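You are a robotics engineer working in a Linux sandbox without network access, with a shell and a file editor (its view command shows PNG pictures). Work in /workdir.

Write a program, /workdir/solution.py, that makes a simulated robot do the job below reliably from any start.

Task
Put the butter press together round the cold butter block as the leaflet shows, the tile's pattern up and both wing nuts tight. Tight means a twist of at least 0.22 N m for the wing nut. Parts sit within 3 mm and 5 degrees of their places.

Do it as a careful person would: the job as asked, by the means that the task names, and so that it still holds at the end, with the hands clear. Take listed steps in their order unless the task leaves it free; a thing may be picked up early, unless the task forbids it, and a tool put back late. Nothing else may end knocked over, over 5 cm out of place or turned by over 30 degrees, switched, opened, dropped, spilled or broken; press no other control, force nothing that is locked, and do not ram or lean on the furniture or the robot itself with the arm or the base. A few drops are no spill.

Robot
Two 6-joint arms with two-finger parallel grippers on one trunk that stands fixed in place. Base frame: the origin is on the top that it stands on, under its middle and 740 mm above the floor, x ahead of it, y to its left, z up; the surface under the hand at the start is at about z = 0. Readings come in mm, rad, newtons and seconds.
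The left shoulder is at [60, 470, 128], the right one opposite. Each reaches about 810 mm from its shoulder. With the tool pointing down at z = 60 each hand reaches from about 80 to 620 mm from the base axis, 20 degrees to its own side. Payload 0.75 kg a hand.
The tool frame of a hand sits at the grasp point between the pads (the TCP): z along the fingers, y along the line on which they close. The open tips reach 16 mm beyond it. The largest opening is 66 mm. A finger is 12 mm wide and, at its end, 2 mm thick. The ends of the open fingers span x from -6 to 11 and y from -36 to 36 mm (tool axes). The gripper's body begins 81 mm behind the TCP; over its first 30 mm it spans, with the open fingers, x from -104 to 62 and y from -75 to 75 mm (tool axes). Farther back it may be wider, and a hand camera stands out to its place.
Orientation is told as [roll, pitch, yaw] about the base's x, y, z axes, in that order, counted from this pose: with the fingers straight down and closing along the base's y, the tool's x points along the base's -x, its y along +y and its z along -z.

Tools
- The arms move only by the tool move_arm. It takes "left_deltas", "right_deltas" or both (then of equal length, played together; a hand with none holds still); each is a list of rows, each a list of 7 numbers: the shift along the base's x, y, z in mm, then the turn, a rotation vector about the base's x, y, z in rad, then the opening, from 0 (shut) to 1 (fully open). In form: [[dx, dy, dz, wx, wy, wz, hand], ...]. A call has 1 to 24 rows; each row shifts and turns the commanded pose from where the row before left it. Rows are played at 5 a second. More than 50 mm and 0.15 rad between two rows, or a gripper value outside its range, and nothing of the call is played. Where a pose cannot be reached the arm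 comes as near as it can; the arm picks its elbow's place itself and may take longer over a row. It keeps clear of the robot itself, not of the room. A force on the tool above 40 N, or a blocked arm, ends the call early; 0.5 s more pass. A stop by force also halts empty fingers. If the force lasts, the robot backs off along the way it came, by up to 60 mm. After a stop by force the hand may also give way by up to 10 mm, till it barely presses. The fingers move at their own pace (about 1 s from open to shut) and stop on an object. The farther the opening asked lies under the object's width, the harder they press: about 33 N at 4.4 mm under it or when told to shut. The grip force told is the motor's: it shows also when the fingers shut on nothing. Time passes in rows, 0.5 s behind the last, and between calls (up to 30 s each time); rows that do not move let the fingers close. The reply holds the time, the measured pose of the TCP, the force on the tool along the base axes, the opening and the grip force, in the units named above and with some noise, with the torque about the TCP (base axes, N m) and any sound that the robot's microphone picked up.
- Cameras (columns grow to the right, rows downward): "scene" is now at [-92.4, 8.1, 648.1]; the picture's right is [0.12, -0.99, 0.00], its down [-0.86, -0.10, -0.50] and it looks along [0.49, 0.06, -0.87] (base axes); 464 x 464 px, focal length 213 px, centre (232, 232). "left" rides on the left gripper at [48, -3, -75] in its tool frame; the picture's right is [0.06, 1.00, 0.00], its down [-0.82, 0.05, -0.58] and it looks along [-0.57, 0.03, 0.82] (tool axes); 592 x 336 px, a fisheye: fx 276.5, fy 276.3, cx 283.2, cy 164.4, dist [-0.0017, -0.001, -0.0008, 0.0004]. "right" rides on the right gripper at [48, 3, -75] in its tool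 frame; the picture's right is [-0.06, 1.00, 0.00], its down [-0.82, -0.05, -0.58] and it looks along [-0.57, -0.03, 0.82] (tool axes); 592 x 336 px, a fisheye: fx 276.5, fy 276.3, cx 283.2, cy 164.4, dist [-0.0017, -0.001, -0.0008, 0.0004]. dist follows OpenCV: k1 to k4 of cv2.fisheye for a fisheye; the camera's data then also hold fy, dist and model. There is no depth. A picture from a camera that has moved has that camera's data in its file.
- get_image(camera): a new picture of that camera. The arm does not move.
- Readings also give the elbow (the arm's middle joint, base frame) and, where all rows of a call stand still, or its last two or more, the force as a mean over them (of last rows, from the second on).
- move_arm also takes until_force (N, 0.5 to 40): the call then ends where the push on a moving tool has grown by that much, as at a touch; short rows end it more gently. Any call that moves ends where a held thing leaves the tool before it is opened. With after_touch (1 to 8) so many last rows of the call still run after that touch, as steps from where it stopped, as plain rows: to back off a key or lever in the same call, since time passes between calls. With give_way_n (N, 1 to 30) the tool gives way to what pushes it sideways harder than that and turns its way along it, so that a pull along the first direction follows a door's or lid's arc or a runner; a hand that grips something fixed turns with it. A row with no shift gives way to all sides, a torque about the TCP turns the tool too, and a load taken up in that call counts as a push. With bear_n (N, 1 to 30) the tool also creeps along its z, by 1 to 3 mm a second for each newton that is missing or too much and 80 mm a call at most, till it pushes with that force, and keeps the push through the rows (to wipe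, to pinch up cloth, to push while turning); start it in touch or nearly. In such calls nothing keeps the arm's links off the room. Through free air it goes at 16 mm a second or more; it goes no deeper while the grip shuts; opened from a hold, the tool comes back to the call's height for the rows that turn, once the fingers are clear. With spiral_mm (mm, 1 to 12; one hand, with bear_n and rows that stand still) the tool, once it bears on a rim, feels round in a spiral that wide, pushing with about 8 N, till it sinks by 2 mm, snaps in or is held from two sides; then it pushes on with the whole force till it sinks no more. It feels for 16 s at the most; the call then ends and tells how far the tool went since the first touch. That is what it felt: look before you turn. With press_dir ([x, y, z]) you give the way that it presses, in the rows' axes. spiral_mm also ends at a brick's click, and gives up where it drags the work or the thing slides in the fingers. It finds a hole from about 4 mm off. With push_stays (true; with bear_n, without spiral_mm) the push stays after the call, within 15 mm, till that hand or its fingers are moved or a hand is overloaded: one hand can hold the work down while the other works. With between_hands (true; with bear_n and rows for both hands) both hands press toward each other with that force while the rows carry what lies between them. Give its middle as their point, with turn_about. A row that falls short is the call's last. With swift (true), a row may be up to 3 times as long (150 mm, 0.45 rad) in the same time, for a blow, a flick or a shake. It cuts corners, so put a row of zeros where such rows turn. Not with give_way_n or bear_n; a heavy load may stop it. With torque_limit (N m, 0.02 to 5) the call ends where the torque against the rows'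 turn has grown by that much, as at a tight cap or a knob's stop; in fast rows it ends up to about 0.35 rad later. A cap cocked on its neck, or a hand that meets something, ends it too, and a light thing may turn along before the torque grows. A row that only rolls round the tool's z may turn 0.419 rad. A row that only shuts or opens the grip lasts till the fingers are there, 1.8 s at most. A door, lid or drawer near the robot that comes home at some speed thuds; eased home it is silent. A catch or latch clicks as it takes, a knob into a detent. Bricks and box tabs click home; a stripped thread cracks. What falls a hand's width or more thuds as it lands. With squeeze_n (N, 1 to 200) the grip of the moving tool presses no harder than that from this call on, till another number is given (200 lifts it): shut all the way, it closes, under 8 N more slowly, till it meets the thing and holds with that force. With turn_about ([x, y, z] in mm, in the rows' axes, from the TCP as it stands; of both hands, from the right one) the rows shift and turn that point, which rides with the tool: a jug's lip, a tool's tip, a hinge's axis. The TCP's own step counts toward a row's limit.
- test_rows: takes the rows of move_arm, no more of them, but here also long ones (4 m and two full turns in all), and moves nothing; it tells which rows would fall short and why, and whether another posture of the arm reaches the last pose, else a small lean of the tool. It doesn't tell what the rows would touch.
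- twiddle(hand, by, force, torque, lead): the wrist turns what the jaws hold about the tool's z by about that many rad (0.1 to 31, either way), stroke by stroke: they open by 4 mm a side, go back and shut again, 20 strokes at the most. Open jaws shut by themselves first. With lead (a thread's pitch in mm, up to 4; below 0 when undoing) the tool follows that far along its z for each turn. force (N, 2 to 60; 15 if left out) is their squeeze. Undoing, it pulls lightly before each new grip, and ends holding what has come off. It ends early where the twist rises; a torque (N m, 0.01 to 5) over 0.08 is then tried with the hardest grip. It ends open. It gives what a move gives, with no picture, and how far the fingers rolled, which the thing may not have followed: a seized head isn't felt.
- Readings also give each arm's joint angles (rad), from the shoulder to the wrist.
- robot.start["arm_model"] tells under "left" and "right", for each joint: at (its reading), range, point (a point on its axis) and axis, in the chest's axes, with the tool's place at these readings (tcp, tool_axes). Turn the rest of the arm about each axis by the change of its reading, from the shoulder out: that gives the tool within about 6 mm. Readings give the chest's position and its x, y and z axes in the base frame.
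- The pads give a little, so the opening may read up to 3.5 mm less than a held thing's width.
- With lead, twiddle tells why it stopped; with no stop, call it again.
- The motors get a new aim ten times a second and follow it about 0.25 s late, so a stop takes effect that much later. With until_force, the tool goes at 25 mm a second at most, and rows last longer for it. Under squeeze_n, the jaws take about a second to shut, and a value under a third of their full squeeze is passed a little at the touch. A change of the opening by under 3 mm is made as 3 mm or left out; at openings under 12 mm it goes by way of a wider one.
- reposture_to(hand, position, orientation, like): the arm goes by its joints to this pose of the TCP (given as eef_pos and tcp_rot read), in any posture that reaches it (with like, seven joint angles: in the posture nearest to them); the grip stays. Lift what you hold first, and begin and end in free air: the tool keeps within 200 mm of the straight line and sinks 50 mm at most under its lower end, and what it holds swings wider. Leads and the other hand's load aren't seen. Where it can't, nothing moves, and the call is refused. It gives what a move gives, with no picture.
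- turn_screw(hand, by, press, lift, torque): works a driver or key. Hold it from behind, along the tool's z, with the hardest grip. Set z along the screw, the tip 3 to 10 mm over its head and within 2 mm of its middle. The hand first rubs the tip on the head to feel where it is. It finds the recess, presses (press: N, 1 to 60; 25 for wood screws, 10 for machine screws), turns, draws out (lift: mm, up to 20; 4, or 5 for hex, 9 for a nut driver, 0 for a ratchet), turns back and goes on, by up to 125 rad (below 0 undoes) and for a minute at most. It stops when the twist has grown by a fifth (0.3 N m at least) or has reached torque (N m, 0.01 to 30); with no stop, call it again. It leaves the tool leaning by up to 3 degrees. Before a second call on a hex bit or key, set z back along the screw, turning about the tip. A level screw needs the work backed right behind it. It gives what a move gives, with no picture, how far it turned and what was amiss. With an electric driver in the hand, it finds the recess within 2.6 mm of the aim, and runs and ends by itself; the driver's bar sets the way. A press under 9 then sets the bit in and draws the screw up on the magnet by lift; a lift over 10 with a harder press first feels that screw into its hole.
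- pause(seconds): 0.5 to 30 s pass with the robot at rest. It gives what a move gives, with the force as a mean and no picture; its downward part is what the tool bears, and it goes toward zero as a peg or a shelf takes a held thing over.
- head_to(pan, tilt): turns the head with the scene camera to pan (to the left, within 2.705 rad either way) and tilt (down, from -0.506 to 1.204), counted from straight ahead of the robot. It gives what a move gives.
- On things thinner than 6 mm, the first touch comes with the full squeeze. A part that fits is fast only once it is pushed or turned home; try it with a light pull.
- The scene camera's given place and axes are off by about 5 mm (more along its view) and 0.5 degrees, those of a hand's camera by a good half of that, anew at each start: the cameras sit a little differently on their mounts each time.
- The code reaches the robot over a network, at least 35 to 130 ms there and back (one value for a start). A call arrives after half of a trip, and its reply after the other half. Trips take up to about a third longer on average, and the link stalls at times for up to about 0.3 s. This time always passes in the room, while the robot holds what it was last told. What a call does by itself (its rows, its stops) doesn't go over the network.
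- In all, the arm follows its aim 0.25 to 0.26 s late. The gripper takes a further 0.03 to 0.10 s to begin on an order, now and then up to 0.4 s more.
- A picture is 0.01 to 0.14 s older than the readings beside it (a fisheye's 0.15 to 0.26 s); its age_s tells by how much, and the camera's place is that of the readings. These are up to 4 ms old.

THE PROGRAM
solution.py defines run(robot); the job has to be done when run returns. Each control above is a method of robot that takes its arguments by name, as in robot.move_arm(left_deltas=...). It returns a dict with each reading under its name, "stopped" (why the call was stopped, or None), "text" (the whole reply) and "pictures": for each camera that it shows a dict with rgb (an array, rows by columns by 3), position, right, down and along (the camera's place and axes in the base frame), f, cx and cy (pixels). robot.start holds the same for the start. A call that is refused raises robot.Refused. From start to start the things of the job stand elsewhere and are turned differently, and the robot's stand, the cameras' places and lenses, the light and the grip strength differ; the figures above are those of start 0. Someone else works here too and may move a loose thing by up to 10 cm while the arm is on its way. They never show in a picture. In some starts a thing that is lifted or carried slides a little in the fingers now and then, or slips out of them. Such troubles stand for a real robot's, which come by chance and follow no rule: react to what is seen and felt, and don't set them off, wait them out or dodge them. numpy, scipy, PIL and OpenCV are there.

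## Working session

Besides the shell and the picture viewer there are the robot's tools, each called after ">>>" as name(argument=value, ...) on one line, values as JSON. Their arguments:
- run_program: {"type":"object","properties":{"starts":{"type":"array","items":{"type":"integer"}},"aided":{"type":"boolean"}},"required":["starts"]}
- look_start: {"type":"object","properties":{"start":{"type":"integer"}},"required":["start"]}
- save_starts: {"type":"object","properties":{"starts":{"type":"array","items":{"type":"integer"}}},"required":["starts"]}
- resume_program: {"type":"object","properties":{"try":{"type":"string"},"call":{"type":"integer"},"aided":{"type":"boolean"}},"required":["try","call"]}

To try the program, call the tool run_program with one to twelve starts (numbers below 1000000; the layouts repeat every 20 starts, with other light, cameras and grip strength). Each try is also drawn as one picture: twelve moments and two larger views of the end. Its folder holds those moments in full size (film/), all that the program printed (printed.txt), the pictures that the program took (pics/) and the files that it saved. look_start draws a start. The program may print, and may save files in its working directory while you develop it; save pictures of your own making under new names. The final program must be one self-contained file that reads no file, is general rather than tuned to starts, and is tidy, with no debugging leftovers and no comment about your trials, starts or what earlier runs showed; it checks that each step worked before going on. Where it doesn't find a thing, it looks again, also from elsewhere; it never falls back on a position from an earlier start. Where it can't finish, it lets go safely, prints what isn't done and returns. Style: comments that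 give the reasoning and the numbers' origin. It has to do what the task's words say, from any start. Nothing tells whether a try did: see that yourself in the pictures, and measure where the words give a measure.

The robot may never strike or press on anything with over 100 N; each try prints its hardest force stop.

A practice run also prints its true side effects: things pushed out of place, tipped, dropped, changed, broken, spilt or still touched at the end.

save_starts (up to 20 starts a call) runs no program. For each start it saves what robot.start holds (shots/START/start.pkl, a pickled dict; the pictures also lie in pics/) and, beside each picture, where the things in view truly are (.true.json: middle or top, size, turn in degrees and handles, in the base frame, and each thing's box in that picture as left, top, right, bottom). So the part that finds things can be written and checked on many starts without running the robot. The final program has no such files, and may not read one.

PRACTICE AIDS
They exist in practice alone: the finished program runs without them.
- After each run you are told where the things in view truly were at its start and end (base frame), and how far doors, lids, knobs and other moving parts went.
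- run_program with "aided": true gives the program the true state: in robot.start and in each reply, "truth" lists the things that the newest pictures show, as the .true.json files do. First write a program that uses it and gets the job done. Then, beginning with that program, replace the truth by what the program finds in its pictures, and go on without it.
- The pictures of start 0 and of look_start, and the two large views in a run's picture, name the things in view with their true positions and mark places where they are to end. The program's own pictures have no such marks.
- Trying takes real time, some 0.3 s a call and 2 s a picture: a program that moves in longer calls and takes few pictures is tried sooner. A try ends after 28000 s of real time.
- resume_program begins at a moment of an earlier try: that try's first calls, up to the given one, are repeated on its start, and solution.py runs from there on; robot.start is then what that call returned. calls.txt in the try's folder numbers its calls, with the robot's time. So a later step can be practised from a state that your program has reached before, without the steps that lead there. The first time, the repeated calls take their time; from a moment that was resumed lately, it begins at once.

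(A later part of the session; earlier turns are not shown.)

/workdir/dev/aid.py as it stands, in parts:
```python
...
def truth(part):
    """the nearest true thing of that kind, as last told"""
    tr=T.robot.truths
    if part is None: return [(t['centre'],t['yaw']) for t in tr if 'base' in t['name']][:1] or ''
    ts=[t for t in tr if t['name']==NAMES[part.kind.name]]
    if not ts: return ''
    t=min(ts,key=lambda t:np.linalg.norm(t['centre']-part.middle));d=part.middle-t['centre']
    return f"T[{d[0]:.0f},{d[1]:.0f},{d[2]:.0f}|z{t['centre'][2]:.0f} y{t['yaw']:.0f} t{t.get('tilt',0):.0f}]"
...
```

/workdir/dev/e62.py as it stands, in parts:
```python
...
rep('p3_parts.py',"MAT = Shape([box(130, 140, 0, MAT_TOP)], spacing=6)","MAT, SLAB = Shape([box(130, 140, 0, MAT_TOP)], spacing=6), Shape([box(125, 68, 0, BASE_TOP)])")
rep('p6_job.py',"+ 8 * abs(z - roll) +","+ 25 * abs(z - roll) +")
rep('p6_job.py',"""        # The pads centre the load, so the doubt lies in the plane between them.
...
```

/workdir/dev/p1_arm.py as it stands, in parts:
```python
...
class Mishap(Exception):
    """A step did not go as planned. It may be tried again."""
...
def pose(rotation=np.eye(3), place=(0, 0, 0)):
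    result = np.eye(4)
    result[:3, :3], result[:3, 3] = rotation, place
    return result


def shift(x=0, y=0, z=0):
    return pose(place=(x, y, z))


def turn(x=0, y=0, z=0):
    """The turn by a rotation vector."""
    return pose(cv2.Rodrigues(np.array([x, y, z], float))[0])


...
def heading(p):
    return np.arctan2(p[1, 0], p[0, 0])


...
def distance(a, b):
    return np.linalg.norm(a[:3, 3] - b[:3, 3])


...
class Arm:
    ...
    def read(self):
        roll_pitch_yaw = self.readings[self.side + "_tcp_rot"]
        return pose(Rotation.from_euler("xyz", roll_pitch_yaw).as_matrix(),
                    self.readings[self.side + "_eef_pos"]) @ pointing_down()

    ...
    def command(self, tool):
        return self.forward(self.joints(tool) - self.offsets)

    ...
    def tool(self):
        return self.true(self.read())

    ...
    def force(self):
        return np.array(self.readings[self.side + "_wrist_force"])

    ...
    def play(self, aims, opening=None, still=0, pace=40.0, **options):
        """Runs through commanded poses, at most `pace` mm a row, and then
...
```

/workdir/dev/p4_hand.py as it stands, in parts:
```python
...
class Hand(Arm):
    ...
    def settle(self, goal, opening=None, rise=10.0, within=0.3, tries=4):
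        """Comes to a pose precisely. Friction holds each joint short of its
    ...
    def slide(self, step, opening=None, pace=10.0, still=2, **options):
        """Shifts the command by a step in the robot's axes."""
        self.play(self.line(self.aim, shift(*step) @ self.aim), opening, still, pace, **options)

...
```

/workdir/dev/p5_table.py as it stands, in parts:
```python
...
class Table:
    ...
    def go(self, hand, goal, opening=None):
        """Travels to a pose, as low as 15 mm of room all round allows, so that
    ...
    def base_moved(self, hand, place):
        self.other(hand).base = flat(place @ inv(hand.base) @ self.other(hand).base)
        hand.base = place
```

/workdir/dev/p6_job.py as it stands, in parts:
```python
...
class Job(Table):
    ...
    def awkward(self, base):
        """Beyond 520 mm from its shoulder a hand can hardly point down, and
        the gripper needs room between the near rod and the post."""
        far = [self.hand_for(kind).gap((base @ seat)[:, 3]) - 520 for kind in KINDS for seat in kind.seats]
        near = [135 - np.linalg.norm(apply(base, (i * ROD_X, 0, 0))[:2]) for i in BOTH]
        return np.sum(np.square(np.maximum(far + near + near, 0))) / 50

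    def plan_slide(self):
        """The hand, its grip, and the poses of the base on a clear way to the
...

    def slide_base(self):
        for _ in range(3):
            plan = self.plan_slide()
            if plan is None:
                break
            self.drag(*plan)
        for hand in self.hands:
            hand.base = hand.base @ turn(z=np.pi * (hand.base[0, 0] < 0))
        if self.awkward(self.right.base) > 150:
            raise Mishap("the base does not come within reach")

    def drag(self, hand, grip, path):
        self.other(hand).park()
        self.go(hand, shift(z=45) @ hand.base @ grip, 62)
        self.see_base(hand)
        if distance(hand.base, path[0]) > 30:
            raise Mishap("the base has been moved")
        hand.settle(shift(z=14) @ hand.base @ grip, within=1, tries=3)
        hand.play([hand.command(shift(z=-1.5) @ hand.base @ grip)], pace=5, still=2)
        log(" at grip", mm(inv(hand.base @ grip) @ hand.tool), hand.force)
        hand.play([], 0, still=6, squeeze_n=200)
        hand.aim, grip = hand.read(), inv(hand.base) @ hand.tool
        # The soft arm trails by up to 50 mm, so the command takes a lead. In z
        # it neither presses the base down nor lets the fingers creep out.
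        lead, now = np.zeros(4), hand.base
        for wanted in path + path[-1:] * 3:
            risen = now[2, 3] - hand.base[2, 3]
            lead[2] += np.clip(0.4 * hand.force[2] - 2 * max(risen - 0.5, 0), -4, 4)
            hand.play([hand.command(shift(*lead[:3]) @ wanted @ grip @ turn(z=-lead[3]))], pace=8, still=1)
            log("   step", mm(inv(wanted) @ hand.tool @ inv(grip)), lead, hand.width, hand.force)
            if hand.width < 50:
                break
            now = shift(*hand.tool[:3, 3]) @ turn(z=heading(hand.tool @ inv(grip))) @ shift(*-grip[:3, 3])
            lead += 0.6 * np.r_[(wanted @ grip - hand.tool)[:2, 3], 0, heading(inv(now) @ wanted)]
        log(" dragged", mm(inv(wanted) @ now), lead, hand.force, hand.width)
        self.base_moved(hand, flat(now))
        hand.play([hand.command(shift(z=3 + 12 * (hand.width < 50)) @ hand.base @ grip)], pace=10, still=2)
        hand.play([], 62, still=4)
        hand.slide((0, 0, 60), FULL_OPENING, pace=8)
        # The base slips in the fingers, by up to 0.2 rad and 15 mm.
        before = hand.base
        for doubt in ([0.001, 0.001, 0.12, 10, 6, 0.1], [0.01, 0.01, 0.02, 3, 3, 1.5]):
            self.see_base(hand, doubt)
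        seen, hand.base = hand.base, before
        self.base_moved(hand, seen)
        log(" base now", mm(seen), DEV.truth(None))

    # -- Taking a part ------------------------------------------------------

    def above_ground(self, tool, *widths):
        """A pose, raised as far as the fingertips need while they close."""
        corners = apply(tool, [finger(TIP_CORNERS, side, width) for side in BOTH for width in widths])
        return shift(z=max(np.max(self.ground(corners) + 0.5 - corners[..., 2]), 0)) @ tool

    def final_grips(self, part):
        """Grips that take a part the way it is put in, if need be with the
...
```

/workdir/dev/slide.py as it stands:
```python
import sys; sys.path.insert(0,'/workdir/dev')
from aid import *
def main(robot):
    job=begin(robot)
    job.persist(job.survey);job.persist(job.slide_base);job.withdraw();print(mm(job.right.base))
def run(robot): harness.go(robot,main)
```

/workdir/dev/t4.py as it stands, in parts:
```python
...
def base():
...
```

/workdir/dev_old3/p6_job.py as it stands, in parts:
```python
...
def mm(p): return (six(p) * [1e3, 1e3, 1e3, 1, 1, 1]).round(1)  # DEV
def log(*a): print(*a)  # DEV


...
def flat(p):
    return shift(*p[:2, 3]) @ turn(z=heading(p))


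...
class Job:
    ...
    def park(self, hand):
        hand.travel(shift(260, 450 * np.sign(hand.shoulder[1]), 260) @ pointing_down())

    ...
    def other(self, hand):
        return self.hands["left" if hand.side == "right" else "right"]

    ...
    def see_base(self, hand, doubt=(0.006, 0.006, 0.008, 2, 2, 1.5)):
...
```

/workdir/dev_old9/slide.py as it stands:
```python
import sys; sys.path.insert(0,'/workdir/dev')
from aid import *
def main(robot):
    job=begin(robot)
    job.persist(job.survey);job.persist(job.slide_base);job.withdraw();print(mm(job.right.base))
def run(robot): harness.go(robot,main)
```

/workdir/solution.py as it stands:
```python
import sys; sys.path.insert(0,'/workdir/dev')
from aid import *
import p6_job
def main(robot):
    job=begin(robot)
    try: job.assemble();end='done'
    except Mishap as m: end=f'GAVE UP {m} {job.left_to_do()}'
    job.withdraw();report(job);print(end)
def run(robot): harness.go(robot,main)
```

```bash
cd /workdir; for s in 203 163 154 176; do echo "== $s"; grep -n -E "^slide| plan|step|dragged|base now|at grip|Trouble|  base" runs/050_start$s/out.txt | head -70 | cut -c1-170; done
```

```text
== 203
19:slide 2001.66 -> 12.77 2.79 [   0.    0. -300.  210.   30.    0.]
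20: plan 10.67 23 left 0.31 37.7 [ 24.74  27.07 132.82   0.08]
21: at grip [ 3.3  5.5 -2.7  1.   0.1  0.1] [-1.6 -0.5  6. ]
22:   step [-13.   -0.  -20.7   3.3  -9.    0.6] [0.   0.   3.84 0.  ] 55.6 [ 11.  -10.9   2.4]
23:   step [-28.2  -2.2  17.1   8.6 -13.    0.7] [-5.95  0.1   4.46  0.01] 56.7 [13.2 -7.2 -0.3]
24:   step [-36.3  -4.4  22.7  11.2 -14.2   0.9] [-13.84  -2.93   3.7    0.  ] 57.1 [14.8 -4.7  3. ]
25:   step [-34.6 -16.7  22.2  10.4 -12.6   0.4] [-22.13  -7.98   3.71  -0.01] 57.3 [13.1  0.2  3.1]
26:   step [-21.9 -21.9  16.5   6.7  -4.8  -0.3] [-28.98 -13.04   3.72  -0.03] 56.7 [10.5  3.8  0.4]
27:   step [-20.8 -25.1   2.5   2.7  -0.5  -0.6] [-31.12 -16.43   3.59  -0.04] 56.5 [10.4  6.5  3.7]
28:   step [-25.1 -18.1  -3.   -0.4  -2.8   0.2] [-30.83 -17.47   5.07  -0.04] 56.9 [12.4  3.4  4.5]
29:   step [-33.6 -17.7   2.6  -1.1  -2.4   0.1] [-32.05 -16.92   5.95  -0.04] 57.3 [13.   0.2 -1.2]
30:   step [-35.1 -13.7   1.3  -0.9   0.2   0.4] [-32.85 -15.99   4.83  -0.04] 57.3 [14.1 -1.4  2.5]
31:   step [-37.4  -5.   -3.6  -0.4  -0.6   0.8] [-32.13 -14.89   4.91  -0.04] 57.8 [12.7  1.  -3.1]
32:   step [-37.9  -0.9 -15.7  -0.6   0.    0.8] [-31.82 -14.4    2.57  -0.04] 57.8 [14.4  1.2  6.6]
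33:   step [-40.1   0.9   3.9  -0.3  -1.1   1.2] [-31.49 -13.83   4.32  -0.03] 58.8 [10.5  4.4  0.8]
34:   step [-38.7   3.7  -1.7   0.2   0.1   1.2] [-31.23 -13.52   3.26  -0.03] 58.8 [10.5  2.8  1.8]
35:   step [-40.6   7.   -9.   -1.2  -1.2   1.3] [-30.34 -13.18   2.74  -0.03] 59.2 [13.6  2.6  6.5]
36:   step [-38.5   8.    0.5  -0.9  -0.3   1.4] [-30.67 -12.7    4.16  -0.02] 59.8 [11.1  3.9  2.2]
37:   step [-41.6   8.9  -2.1   0.1   1.5   1.5] [-30.4  -11.95   3.75  -0.02] 59.8 [12.1  3.3  4.3]
38:   step [-32.7  12.2  -9.1  -0.9   0.4   1.5] [-29.   -10.77   4.02  -0.02] 60.7 [11.1  3.   3.5]
39:   step [-47.6  -2.  -11.8   9.6  -3.9   1.3] [-28.74  -9.98   4.3   -0.02] 60.9 [ 5.7 16.4  7.6]
40:   step [-57.8 -13.  -16.1   7.4  -2.8   1.1] [-24.8  -14.34   5.48  -0.01] 60.7 [ 3.8 18.5 10.5]
41:   step [-58.4 -10.6  -2.    3.9  -2.1   1.2] [-21.54 -16.98   7.34   0.  ] 60.9 [ 1.7 15.5  4.9]
42:   step [-63.4 -12.6  -9.2   2.9  -3.2   1.2] [-19.61 -17.84   7.13   0.  ] 60.9 [ 3.5 21.  10.9]
43:   step [-69.   -6.    7.3   0.6  -4.2   1.7] [-18.49 -18.96   9.15   0.01] 61.1 [ 2.3 15.   0. ]
44:   step [-60.1  -8.   26.1   1.4  -1.1   1.2] [-18.49 -19.71   6.35   0.  ] 60.9 [ 0.2 19.9  8.6]
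45:   step [-58.3  -8.1  28.5   1.4  -0.8   1.1] [-17.5  -18.61   7.77  -0.01] 60.9 [-1.5 21.4  5.9]
46:   step [-55.8  -9.6  21.7   1.3  -0.3   1.2] [-16.47 -17.32   8.27  -0.03] 60.7 [-2.4 20.1  6.5]
47: dragged [ 0.   0.  22.   0.9  1.9  1.5] [-15.44 -15.9    8.27  -0.04] [-2.4 20.1  6.5] 60.7
48:  base left 0.64 [   0.1    0.2 -265.8   17.3    6.4   -0.1]
49:  base left 0.85 [-2.6  0.1 -0.1  5.4 -0.1 -0.4]
50: base now [  -1.3   -3.1 2597.7  185.6   30.    -0.4] [([179.0, 31.0, 68.0], 148.0)]
51:slide 44.64 -> 12.77 2.79 [   0.    0. -300.  210.   30.    0.]
52: plan 58.11 10 left 0.49 -0.72 [ 0.29  0.17  0.   14.19]
53: at grip [-1.1 -3.1 -2.2 -1.3  0.3 -0. ] [-1.3  2.3  8. ]
54:   step [  5.4  10.9 -30.5  -5.5   8.3  -0.4] [0. 0. 3. 0.] 55.4 [  3.1 -18.4  -1.2]
55:   step [ 21.9   9.4 -10.4   2.    7.4   0.1] [-0.45  5.75  2.52  0.02] 56.9 [  0.7 -16.7   0.9]
56:   step [ 23.8   2.9 -15.8   4.2   7.9   0.6] [2.42 8.76 2.51 0.02] 58.0 [ -1.1 -17.3  -0.1]
57:   step [ 33.6   1.9 -22.5   5.3   7.7   0.6] [ 6.21 11.88  1.12  0.03] 59.0 [ -2.9 -16.2  -0.5]
58:   step [ 26.8  -5.1 -11.1  13.    0.1   0.6] [10.3  14.78 -0.58  0.05] 59.0 [-9.3 -0.2  4.4]
59:   step [ -2.5 -29.2  -3.5  17.3  -7.   -0.5] [17.55 12.19 -0.2   0.05] 59.2 [-15.6  15.1  14.5]
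60:   step [-11.7 -31.6  14.1   2.3  -9.2  -0.3] [25.71  5.59  3.8   0.06] 59.2 [-12.5  15.7   9.5]
61:   step [-31.6 -32.3  29.6  -5.8 -12.8   0.2] [24.83  0.4   7.6   0.05] 59.4 [-9.  21.1  7.5]
62:   step [-44.5 -32.4  27.  -10.1 -14.1   0.7] [18.71 -5.05 10.12  0.03] 59.0 [-6.6 21.3  4.3]
63:   step [-51.3 -34.5  25.8 -10.6 -13.8   1. ] [  9.98 -10.09  10.49   0.01] 59.0 [-3.8 21.1  5.6]
64:   step [-55.1 -25.4  20.9 -12.6 -11.3   1. ] [  0.98 -14.72  10.81  -0.  ] 58.8 [-2.1 22.8  4.8]
65:   step [-58.1 -18.4  18.8 -12.8  -9.3   1.3] [ -8.45 -17.52  10.84  -0.02] 58.8 [ 2.3 21.3  3. ]
66: dragged [  0.    0.   19.3 -13.6  -6.9   1.1] [-17.46 -19.1   10.84  -0.03] [ 2.3 21.3  3. ] 58.8
67:  base left 0.85 [  -1.6   -1.3 -195.1   37.4   -8.7   -0.3]
68: base now [   0.3   -7.7 2666.6  191.5   51.6   -1. ] [([185.0, 52.0, 68.0], 152.0)]
69:slide 112.92 -> 12.77 2.79 [   0.    0. -300.  210.   30.    0.]
70: plan 5.85 7 left 0.4 -0.72 [0.   0.   0.12 2.93]
71: at grip [-5.5 -4.7 -7.2 -0.9  0.6  0.1] [0.4 0.2 7. ]
72:   step [  7.3  20.5 -25.6  -7.1   6.4  -0.2] [0.   0.   2.12 0.  ] 55.2 [  4.9 -18.4  -0.8]
73:   step [ 18.9  13.  -12.8  -1.5   6.2   0.3] [-1.84  4.94  1.8   0.02] 56.3 [  2.2 -17.   -0.5]
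74:   step [  5.2   2.2 -13.8   8.8  -2.2   0.4] [-1.15  8.19  0.98  0.02] 56.5 [-2.5  2.   4.2]
75:   step [-30.8 -29.1  -3.5  15.1 -10.3   0.2] [3.34 4.95 1.83 0.03] 57.3 [-9.9 22.2 16.4]
76:   step [-41.1 -30.9  17.5   2.  -12.4   0.4] [ 9.37 -3.    5.83  0.03] 58.2 [-7.9 24.9 14. ]
77:   step [-52.6 -25.1  14.   -4.7 -10.5   0.8] [ 7.75 -9.28  9.83  0.02] 58.6 [-4.3 22.8  7.1]
78:   step [-56.7 -25.6  19.3  -5.9  -9.3   1.3] [  2.97 -13.09  11.43   0.01] 58.6 [-3.2 22.6  6.1]
79:   step [-58.5 -27.7  19.2  -6.8  -7.6   1.2] [ -2.29 -15.89  11.68   0.  ] 58.6 [-1.9 18.7  2.5]
80:   step [-61.4 -23.6  17.1  -7.2  -7.4   1.2] [ -7.8  -17.49  10.67  -0.01] 58.6 [ 0.2 25.1  4.5]
81: dragged [ 0.   0.  17.8 -8.2 -4.9  1.1] [-13.38 -18.89  10.67  -0.02] [ 0.2 25.1  4.5] 58.6
82:  base left 0.83 [  -1.3   -1.  -175.9   28.5   -6.2   -0.3]
83: base now [   0.1   -7.  2684.4  193.7   46.4   -1. ] [([187.0, 47.0, 68.0], 153.0)]
89:  base right 0.8 [ -4.    0.9 -12.4  -1.6   5.6  -1.9]
138:  base left 0.57 [-5.3  4.9 -1.9 -0.3  0.2 -0.3]
156:  base left 0.54 [ 6.4 -3.2  0.2  0.3  0.2 -0.7]
254:  base right 0.74 [-3.7  0.9 -2.1  3.7  1.6  0.4]
331:Trouble: a wing nut is not seen on its rod.
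== 163
19:slide 1992.69 -> 12.26 2.6 [   0.    0. -300.  210.   30.    0.]
20: plan 10.53 23 left 0.31 37.7 [ 24.77  27.11 132.87   0.08]
21: at grip [-1.8  0.1 -6.4  1.4  0.6  0.2] [-0.5 -0.2  7.5]
22:   step [-18.2  -4.4 -29.3   2.7  -9.6   0.5] [0.   0.   3.16 0.  ] 55.7 [11.1 -9.3  4.3]
23:   step [-31.   -7.   16.8   8.5 -12.7   0.8] [-6.16  0.69  4.62  0.02] 56.6 [12.9 -8.7  3.2]
24:   step [-34.1 -10.1  25.3  11.4 -13.3   0.9] [-13.78  -2.25   4.87   0.01] 56.8 [15.2 -4.2 -0.4]
25:   step [-32.7 -19.   22.   11.4 -12.5   0.3] [-21.55  -7.42   3.25  -0.01] 57.0 [13.6  1.3  3.1]
26:   step [-19.7 -27.4  17.    6.9  -3.6  -0.4] [-28.5  -12.98   3.57  -0.02] 56.4 [ 8.9  5.5 -0.2]
27:   step [-27.2 -30.  -12.7   4.2  -5.1  -0.4] [-29.97 -16.39   3.31  -0.03] 56.4 [13.9  2.5  4.5]
28:   step [-36.4 -23.6   8.6   0.7  -4.    0.4] [-32.61 -18.33   4.79  -0.02] 57.0 [12.9  4.5  3.5]
29:   step [-33.5 -17.9   5.   -1.1  -3.    0.5] [-33.94 -18.33   4.62  -0.03] 57.3 [13.4  2.4  1.3]
30:   step [-39.9 -14.7  -1.5  -1.8  -0.7   0.7] [-35.07 -17.43   3.83  -0.03] 57.3 [14.1  1.6  0.1]
31:   step [-41.1  -5.6  -2.2  -1.6   1.    0.9] [-34.99 -15.94   2.41  -0.03] 57.3 [13.4  0.3  4.6]
32:   step [-37.7  -5.3   0.2  -0.9   0.7   1. ] [-33.97 -14.38   3.13  -0.03] 57.7 [11.6  1.8  4.7]
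33:   step [-34.7  -7.7  -2.7   0.1   1.7   0.6] [-33.08 -13.25   3.75  -0.03] 57.7 [11.4  1.9 -0.3]
34:   step [-36.1   0.  -18.6  -0.8   1.2   1.2] [-31.62 -12.24   3.02  -0.03] 58.0 [13.9  1.6  5.5]
35:   step [-34.5  -0.6  -2.2   0.5   1.9   0.9] [-30.97 -11.24   3.91  -0.02] 58.4 [10.   2.9  4. ]
36:   step [-37.9   4.6  -7.6   0.1   0.8   1.4] [-29.32 -10.25   4.82  -0.02] 58.9 [11.2  0.6  1.1]
37:   step [-36.8   4.8 -10.4   0.4   1.4   1.5] [-28.36  -9.57   3.89  -0.01] 58.9 [11.6  2.   4.5]
38:   step [-40.8  10.5   1.5  -0.1  -0.7   1.9] [-27.13  -8.76   4.28  -0.01] 60.0 [10.5  0.1  5.1]
39:   step [-53.8 -10.8 -11.8   9.7  -5.6   1.2] [-26.63  -8.41   4.41  -0.01] 60.0 [ 6.8 15.8  9.2]
40:   step [-59.2 -24.6 -20.1  11.3  -2.5   0.8] [-23.27 -13.45   5.95   0.  ] 59.3 [ 3.1 21.6 11.2]
41:   step [-50.5 -23.9   0.7  17.1  12.    0.5] [-18.11 -17.     8.08   0.01] 57.5 [-4.3 18.7  3.2]
42:   step [-52.2 -33.5 -42.4  19.4  10.2  -0. ] [ -5.79 -13.55   7.8    0.01] 56.8 [-9.3 17.7  4.6]
43:   step [-60.3 -33.6 -39.5  15.    6.4   0.3] [  6.62 -11.53   8.26   0.04] 56.8 [-7.2 15.5  4.8]
44:   step [-53.9 -35.9 -19.4  13.1   8.8   0.1] [15.75 -9.77  8.1   0.06] 56.6 [-10.8  13.9   3.1]
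45:   step [-47.  -40.1 -11.2  11.7   9.4  -0.3] [24.23 -6.02  7.65  0.07] 56.6 [-14.8  10.7   2.6]
46:   step [-38.5 -42.6 -16.6   9.4   9.7  -0.8] [31.94 -1.57  7.42  0.08] 56.4 [-15.    2.6   2.2]
47: dragged [  0.    0.  -15.8   7.7  11.2   0.8] [38.22  3.13  7.42  0.09] [-15.    2.6   2.2] 56.4
48:  base left 0.85 [ -0.   -0.1 -79.6  -4.    3.8  -0.1]
49: base now [  -0.6   -2.2 2746.3  202.    16.8   -0.5] [([196.0, 18.0, 68.0], 157.0)]
50:slide 11.06 -> 12.26 2.6 [   0.    0. -300.  210.   30.    0.]
57:Trouble: stopped in row 8 (right hand): the held thing left the tool; the commanded pose is now the measured one.
59:Trouble: stopped in row 1 (right hand): the held thing left the tool; the commanded pose is now the measured one.
68:Trouble: the pattern tile is not where it was.
84:  base left 0.8 [ 4.5 -3.9 14.3  4.8 -6.7  0.3]
101:  base left 0.85 [ 0.6  1.5 -9.4 -3.2  2.6  0.4]
108:  base left 0.56 [-1.7  2.9  0.1 -0.2  0.1 -0.1]
121:  base left 0.52 [ 1.2  3.2 -2.1 -0.3 -0.2  1.5]
218:  base right 0.55 [ 4.5  9.5 -0.8 -6.8 -0.8 -2.7]
466:Trouble: a wing nut does not get tight.
== 154
19:slide 1053.17 -> 5.59 0.0 [   0.    0. -300.  220.   20.    0.]
20: plan 3.67 11 left 0.52 0.72 [0.   0.   2.75 0.  ]
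21: at grip [-1.2  1.   2.7 -0.3  0.6  0.2] [-0.2 -0.3  7.2]
22:   step [-2.5 -3.6 35.8 10.2  3.5 -1. ] [0.   0.   3.88 0.  ] 55.1 [ 5.5 -5.5  2.1]
23:   step [ 0.5 -9.  56.  20.6  7.6 -1. ] [-5.85 -2.57  4.72 -0.02] 55.4 [12.  -9.2 -0.9]
24:   step [ 17.  -20.   40.4  23.8  13.   -0.3] [-17.91  -7.39   4.36  -0.06] 56.0 [15.5 -2.1 -0.9]
25:   step [ 34.3 -24.8  47.7  24.3  16.6   0.2] [-31.84 -14.53   3.42  -0.08] 56.3 [15.2  3.2  2.3]
27:Trouble: stopped in row 5 (left hand): the arm was blocked; the commanded pose is now the measured one.
28:slide 712.3 -> 5.59 0.0 [   0.    0. -300.  220.   20.    0.]
29: plan 3.0 9 left 0.51 0.72 [0.01 0.03 2.95 0.  ]
30: at grip [ 0.3  1.5  0.4 -0.7  0.7  0.4] [-0.3  0.5  6.3]
31:   step [-3.1  0.4 54.8 10.1  3.  -0.9] [0.   0.   2.52 0.  ] 55.1 [ 3.7 -4.8  1.5]
32:   step [ 0.7 -9.4 49.8 20.   7.7 -0.9] [-6.06 -1.83  3.12 -0.03] 56.3 [12.3 -9.9 -0.1]
33:   step [ 13.7 -21.   44.8  23.5  14.1  -0.3] [-18.2   -5.44   3.08  -0.06] 57.4 [15.5 -4.9 -0.4]
34:   step [ 35.5 -20.5  40.2  19.9  17.5   0.4] [-32.87 -11.42   2.5   -0.09] 58.3 [16.4  1.3  4.9]
35:   step [ 52.9 -12.8  15.   10.5  13.    0.7] [-46.17 -18.31   2.64  -0.11] 60.3 [14.  10.   7.7]
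36:   step [56.9 -9.3 -3.7  0.2  4.   0.9] [-53.81 -22.86   3.25  -0.12] 61.2 [10.8 17.2  8.3]
37:   step [59.2 -9.2 -1.9 -0.4  1.8  0.9] [-54.   -23.85   3.85  -0.12] 61.2 [ 9.9 13.5  4.7]
38:   step [58.8 -9.8  1.3  1.1  1.4  1. ] [-53.44 -23.67   2.98  -0.12] 61.5 [ 9.6 19.2  6.2]
39:   step [58.7 -9.9  1.3  0.7  1.   1. ] [-53.7  -22.99   2.5   -0.12] 61.2 [12.4 14.1  7.9]
40:   step [58.7 -9.9  1.3  0.7  1.   1. ] [-53.65 -22.13   2.69  -0.12] 61.2 [13.1  9.9  5.9]
41:   step [58.7 -9.9  1.3  0.7  1.   1. ] [-53.61 -21.27   2.09  -0.12] 61.2 [12.7  5.6  8.2]
42: dragged [ 0.   0.   1.1  0.4 -1.4  1. ] [-53.56 -20.4    2.09  -0.12] [12.7  5.6  8.2] 61.2
43:  base left 0.78 [ -0.1   1.  290.3  31.8  11.9  -0.4]
44: base now [ -1.2   1.   -9.2 254.   20.9  -1.4] [([258.0, 21.0, 68.0], 180.0)]
45:slide 125.91 -> 5.59 0.0 [   0.    0. -300.  220.   20.    0.]
46: plan 1.85 5 left 0.55 0.72 [0.18 0.19 4.49 2.55]
47: at grip [ 1.6 -2.9 -3.5 -0.8  1.   0.6] [-0.8  0.1  5.3]
48:   step [ 2.9  3.3 50.1  6.7  7.8 -0.9] [0.   0.   2.76 0.  ] 55.4 [-1.1  5.4  0.7]
49:   step [37.8  6.9 55.8 15.2 18.4 -0. ] [-4.47 -4.29  3.04 -0.03] 56.3 [-2.1 19.5  6.5]
50:   step [41.   3.1 62.4 23.8 14.3  0.2] [-15.25 -12.9    4.69  -0.06] 57.7 [8.3 4.8 7. ]
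51:   step [ 43.1 -19.   22.9  20.3   7.3   0.7] [-30.97 -17.09   6.15  -0.1 ] 59.7 [15.4 -4.5  1.1]
52:   step [ 44.8 -17.2   5.1  12.2   4.7   0.7] [-43.2  -16.84   4.25  -0.11] 60.0 [16.6 -2.9  2.5]
53:   step [ 42.5 -17.5   4.5   6.9   3.1   0.6] [-50.34 -16.46   2.89  -0.12] 59.7 [17.3 -2.1  4.3]
54:   step [ 42.5 -21.6   4.4   6.2   3.    0.5] [-54.14 -16.15   2.43  -0.12] 59.7 [18.9 -2.6  4.5]
55: dragged [0.  0.  3.9 5.3 1.3 0.5] [-57.4  -15.93   2.43  -0.12] [18.9 -2.6  4.5] 59.7
56:  base left 0.77 [ -0.1   0.5 238.1  19.9   6.8  -0.2]
57: base now [ -1.9   0.7 -58.4 246.8  20.3  -0.9] [([250.0, 20.0, 68.0], 177.0)]
58:slide 89.69 -> 5.59 0.0 [   0.    0. -300.  220.   20.    0.]
59: plan 1.72 5 left 0.53 0.72 [0.05 0.05 5.96 3.77]
60: at grip [-0.6  1.4  5.9 -0.1 -0.2 -0.3] [-0.4 -0.4  5.8]
61:   step [-23.4  -9.4  22.7   5.4  -6.7  -1.1] [0.   0.   2.08 0.  ] 55.4 [  5.2 -16.5  -0.5]
62:   step [-25.5  -9.2  15.1   4.8  -3.1  -0.7] [-2.6   3.77  1.88 -0.01] 55.7 [  6.6 -18.   -1.7]
63:   step [-13.3 -10.6  31.5   8.4   7.2  -1.1] [-4.99  5.45  0.76 -0.02] 56.3 [  6.6 -12.4   2.3]
64:   step [ 3.4 -4.5 50.4 11.2 17.2 -0.9] [-10.72   2.05   1.68  -0.04] 57.1 [ 5.6  3.4 -1. ]
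65:   step [24.1 -0.4 42.9 11.2 17.8 -0.4] [-20.05  -5.8    1.15  -0.07] 57.4 [ 5.6 13.1  3.9]
66:   step [44.3 -2.7 28.2 11.5 16.6 -0.1] [-29.45 -13.48   1.6   -0.1 ] 57.4 [ 8.3 17.1  8.5]
67:   step [49.5 -3.6 13.4 10.9 14.1  0.2] [-38.6  -19.95   3.27  -0.11] 57.4 [ 8.1 20.5  6. ]
68: dragged [ 0.   0.  13.3 10.8 12.1  0.1] [-46.91 -24.96   3.27  -0.12] [ 8.1 20.5  6. ] 57.4
69:  base left 0.74 [  0.1   0.6 146.1   6.1   2.3  -0.2]
70: base now [   0.9    0.7 -139.8  240.9   28.8   -1. ] [([244.0, 29.0, 68.0], 172.0)]
82:  base right 0.58 [-2.  -0.4 -0.1 -0.5 -0.3 -0.2]
102:Trouble: stopped in row 5 (left hand): the held thing left the tool; the commanded pose is now the measured one.
116:  base left 0.58 [ 1.7 -0.2 -0.  -0.2  0.1  0.4]
124:Trouble: stopped in row 8 (left hand): the held thing left the tool; the commanded pose is now the measured one.
138:  base left 0.51 [ 1.5 -1.1 -4.3 -0.1 -0.3 -0.2]
188:  base left 0.74 [ 4.8 -5.3  2.   4.2  0.1 -1.2]
226:  base right 0.48 [-3.6  1.1 -2.4 -0.7 -0.2 -0.8]
282:Trouble: stopped in row 8 (right hand): the held thing left the tool; the commanded pose is now the measured one.
297:Trouble: stopped in row 7 (right hand): the held thing left the tool; the commanded pose is now the measured one.
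== 176
20:slide 729.22 -> 5.47 0.0 [   0.    0. -300.  220.   20.    0.]
21: plan 4.33 13 right 0.71 -37.7 [ 7.81  7.02  0.   43.2 ]
22: at grip [ -5.1 -10.5   5.4  -0.   -0.7  -5. ] [-4.3 -6.5 10.8]
23:   step [-11.9  -0.8  21.2   7.9  -8.5  -0.7] [0. 0. 4. 0.] 55.6 [8.6 4.7 7.2]
24:   step [-25.6 -11.9 -18.8  13.9 -19.6  -0.5] [-6.83  1.81  6.88 -0.01] 58.1 [14.2  3.7  4.9]
25:   step [-37.6  -6.9 -10.3   9.1 -13.7  -3.9] [-19.01   7.31   8.84  -0.  ] 57.2 [15.6  3.6  2.4]
26:   step [-31.5  -8.3 -13.6   2.6  -4.2  -4.5] [-26.7   11.57   9.8    0.  ] 56.7 [10.4 -0.6  0. ]
27:   step [-29.5 -12.8   2.7   5.   -3.3  -4.5] [-28.45  12.4    9.8    0.01] 56.7 [14.9  6.6  3.3]
28:   step [-32.5 -15.9 -13.3   1.5  -0.6  -4.2] [-31.37  12.92  11.12   0.01] 57.0 [12.   2.3  0.2]
29:   step [-30.6 -14.    3.4  -1.5  -3.4  -4.5] [-31.72  12.09  11.2    0.02] 57.0 [ 8.6 -5.8 -2.1]
30:   step [-37.4 -11.4   6.8  -4.2  -2.5  -4.5] [-30.62  13.53  10.36   0.02] 57.0 [  5.2 -12.2  -0.3]
31:   step [-42.8 -12.   12.9  -4.2  -2.7  -4.2] [-27.79  14.25  10.24   0.01] 57.0 [  4.7 -14.4   0.3]
32:   step [-40.9 -17.6   4.4  -4.3  -2.   -4.1] [-24.93  14.88  10.36   0.  ] 57.2 [  4.3 -15.5   0.3]
33:   step [-42.6 -20.9  13.7  -3.2  -1.9  -4.1] [-21.86  14.71  10.48   0.  ] 57.5 [  3.4 -16.3   0.8]
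34:   step [-41.7 -24.8   9.6  -2.3  -1.2  -3.9] [-19.36  14.51  10.8   -0.01] 57.8 [  2.4 -15.4  -0.4]
35:   step [-41.7 -22.8   6.6  -2.8  -0.9  -4. ] [-17.44  13.77  10.64  -0.01] 57.8 [  2.7 -13.6  -0.6]
36:   step [-39.9 -23.    4.3  -2.9  -0.7  -4. ] [-15.4   12.73  10.4   -0.02] 57.8 [  1.5 -14.3   0.8]
37:   step [-39.9 -22.    2.3  -3.   -0.7  -4.1] [-13.31  11.56  10.72  -0.02] 57.8 [  3.1 -10.4   0.7]
38: dragged [ 0.   0.   2.7 -3.9  1.  -4.9] [-11.22  10.34  10.72  -0.02] [  3.1 -10.4   0.7] 57.8
39:  base right 0.77 [ -0.2  -0.3 168.7  19.4   7.2  -0.1]
40: base now [  -5.2   -3.6 -127.9  237.6   23.    -0.9] [([235.0, 24.0, 68.0], 174.0)]
41:slide 52.96 -> 5.47 0.0 [   0.    0. -300.  220.   20.    0.]
42: plan 1.67 5 left 0.49 0.72 [0.   0.   5.14 3.29]
43: at grip [-0.2 -0.4 -4.9 -0.   0.3 -0.1] [0.1 0.3 7.2]
44:   step [ 9.  11.7 50.8  2.2  5.7 -0.3] [0.   0.   2.64 0.  ] 55.1 [-3.8  8.7  5.4]
45:   step [30.2 17.1 33.8  6.9 13.1  0.2] [-2.13 -2.89  4.8  -0.03] 55.6 [-3.8 19.4  6.4]
46:   step [28.6 10.3 47.  13.4  8.1 -0. ] [-8.1  -8.92  7.31 -0.05] 55.9 [3.2 0.1 4.8]
47:   step [22.7 -6.6 19.6 17.9  3.5 -0.2] [-17.21 -10.87   9.23  -0.08] 57.0 [ 10.9 -10.5  -1.5]
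48:   step [ 24.7 -13.8   1.7  12.9   4.3  -0.3] [-27.77  -9.23   8.63  -0.09] 56.7 [ 13.9 -10.1  -2.1]
49:   step [ 27.1 -15.6   2.4   9.5   4.6   0.1] [-35.4   -8.94   7.79  -0.09] 56.7 [14.6 -9.1 -0.8]
50:   step [ 32.4 -13.9  -1.6   5.3   4.1   0.1] [-41.08  -9.36   7.47  -0.09] 56.4 [13.2 -5.9 -0.3]
51: dragged [ 0.   0.  -1.9  4.8  2.7  0. ] [-44.29 -10.08   7.47  -0.09] [13.2 -5.9 -0.3] 56.4
52: base now [   4.5   -2.6 -204.3  225.6   21.7   -0.6] [([224.0, 26.0, 68.0], 168.0)]
53:slide 21.89 -> 5.47 0.0 [   0.    0. -300.  220.   20.    0.]
54: plan 1.0 3 right 0.82 37.7 [1.46 1.63 8.98 0.  ]
55: at grip [ 0.3  3.6  2.4  0.9  0.3 -0.2] [0.6 1.6 8.5]
56:   step [-1.6 -6.6 26.5  3.2  3.  -1.2] [0.   0.   2.72 0.  ] 55.1 [ 7.6 13.4  3.4]
57:   step [ 13.2 -14.3   5.9   6.6   3.8  -1.2] [-2.31 -1.95  4.08 -0.02] 55.4 [10.  15.9  0.8]
58:   step [ 12.8 -13.2 -10.2   6.4   1.1  -0.9] [-6.41 -2.89  4.4  -0.02] 55.4 [11.1 18.5  2. ]
59:   step [ 12.8 -13.3 -12.3   6.4   0.8  -1. ] [-9.79 -1.94  4.97 -0.01] 55.4 [10.  13.8  0.9]
60:   step [ 11.7 -13.5 -15.5   5.9   0.1  -1.2] [-13.1   -0.81   5.29  -0.01] 55.4 [ 9.7 10.4  0.9]
61: dragged [  0.    0.  -15.6   5.3  -0.3  -0.7] [-16.     0.67   5.29   0.  ] [ 9.7 10.4  0.9] 55.4
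62: base now [  -3.4   -3.5 -297.3  224.2   17.1   -1. ] [([221.0, 18.0, 68.0], 164.0)]
77:Trouble: the butter is not where it was.
81:  base left 0.84 [-0.1 -6.1 -0.3  3.5 -1.7 -0.9]
86:  base left 0.8 [ 3.8 -0.6  5.8 -3.1  3.   1.1]
122:  base left 0.55 [-1.1  6.5 -0.3 -0.5 -0.6  0.5]
210:  base right 0.49 [-0.5  6.9 -1.5  0.4 -0.3 -0.8]
241:Trouble: stopped in row 5 (right hand): the force on the tool changed by as much as was asked; the commanded pose now lies on the row's line, as far along as the tool
```

```bash
cd /workdir/dev; cat ed.py; cat > e70.py <<'EOF'
from ed import *
s=open('p6_job.py').read()
a=s.index("    def slide_base(self):");b=s.index("    # -- Taking a part")
new='''    def slide_base(self):
        for _ in range(5):
            plan = self.plan_slide()
            if plan is None:
                break
            self.drag(*plan)
        for hand in self.hands:
            hand.base = hand.base @ turn(z=np.pi * (hand.base[0, 0] < 0))
        if self.awkward(self.right.base) > 60:
            raise Mishap("the base does not come within reach")

    def follow_base(self, hand, guess, doubt):
        """Sees where the base has got to, and tells the other hand too."""
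        self.base_moved(hand, guess)
        self.see_base(hand, doubt)
        seen, hand.base = hand.base, guess
        self.base_moved(hand, seen)

    def drag(self, hand, grip, path):
        self.other(hand).park()
        self.go(hand, shift(z=45) @ hand.base @ grip, 62)
        self.see_base(hand)
        if distance(hand.base, path[0]) > 30:
            raise Mishap("the base has been moved")
        hand.settle(shift(z=14) @ hand.base @ grip, within=1, tries=3)
        hand.play([hand.command(shift(z=-1.5) @ hand.base @ grip)], pace=5, still=2)
        log(" at grip", mm(inv(hand.base @ grip) @ hand.tool), hand.force)
        hand.play([], 0, still=6, squeeze_n=200)
        hand.aim, grip, level = hand.read(), inv(flat(hand.base)) @ hand.tool, hand.tool[2, 3]
        # The soft arm trails by up to 60 mm, and the base twists in the fingers by
        # up to 0.3 rad. So the command takes a lead, by what the camera sees. In z
        # it neither presses the base down nor lets the fingers creep out.
        lead, slid = np.zeros(4), 0.0
        for wanted in path + path[-1:] * 6:
            lead[2] += np.clip(0.4 * hand.force[2] - 2 * max(hand.tool[2, 3] - level - 0.5, 0), -4, 4)
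            # At some 90 mm behind its command the arm counts as blocked.
            pull = lead[:2] + (wanted @ grip - hand.tool)[:2, 3]
            lead[:2] -= pull * max(1 - 70 / np.linalg.norm(pull), 0)
            lead[3] = np.clip(lead[3], -0.5, 0.5)
            before = flat(hand.tool)
            aim = shift(*lead[:3]) @ wanted @ shift(*grip[:3, 3]) @ turn(z=lead[3]) @ pose(grip[:3, :3])
            hand.play([hand.command(aim)], pace=8, still=2)
            if hand.width < 50:
                break
            self.follow_base(hand, flat(hand.tool) @ inv(before) @ hand.base, [0.015, 0.015, 0.04, 3, 2, 1.5])
            now = flat(hand.base)
            slid = (inv(now) @ hand.tool - grip)[0, 3]
            log("   step", mm(inv(wanted) @ now)[2:5], lead, "slid", slid, heading(inv(now) @ hand.tool @ inv(grip)), hand.width, hand.force, hand.tool[2, 3] - level, DEV.truth(None))
            # Farther along the slots, the gripper's body would meet a rod.
            if abs(slid) > 25 or wanted is path[-1] and self.awkward(now) < self.awkward(wanted) + 5:
                break
            lead += 0.6 * np.r_[(wanted @ grip - now @ grip)[:2, 3], 0, heading(inv(now) @ wanted)]
        hand.play([hand.command(flat(hand.base) @ shift(slid, 0, 3 + 12 * (hand.width < 50)) @ grip)], pace=10, still=2)
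        hand.play([], 62, still=4)
        hand.slide((0, 0, 60), FULL_OPENING, pace=8)
        self.follow_base(hand, hand.base, [0.01, 0.01, 0.03, 4, 4, 2])
        log(" base now", mm(hand.base), DEV.truth(None))

'''
open('p6_job.py','w').write(s[:a]+new+s[b:])
EOF
python3 e70.py; grep -n "def awkward" -A8 p6_job.py
```

```text
import sys
def rep(path, old, new):
    s=open(path).read()
    assert s.count(old)==1, (path, s.count(old), old[:70])
    open(path,'w').write(s.replace(old,new))
def span(path, first, nxt, new):
    """replace from the text `first` up to (not including) the text `nxt`"""
    s=open(path).read()
    assert s.count(first)==1,(path,s.count(first),first)
    i=s.index(first); j=s.index(nxt,i+len(first)) if nxt else len(s)
    open(path,'w').write(s[:i]+new+s[j:])
45:    def awkward(self, base):
46-        """Beyond 520 mm from its shoulder a hand can hardly point down, and
47-        the gripper needs room between the near rod and the post."""
48-        far = [self.hand_for(kind).gap((base @ seat)[:, 3]) - 520 for kind in KINDS for seat in kind.seats]
49-        near = [135 - np.linalg.norm(apply(base, (i * ROD_X, 0, 0))[:2]) for i in BOTH]
50-        return np.sum(np.square(np.maximum(far + near + near, 0))) / 50
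51-
52-    def plan_slide(self):
53-        """The hand, its grip, and the poses of the base on a clear way to the
```

```bash
cd /workdir; cp dev/slide.py solution.py
```

```text
(no output)
```

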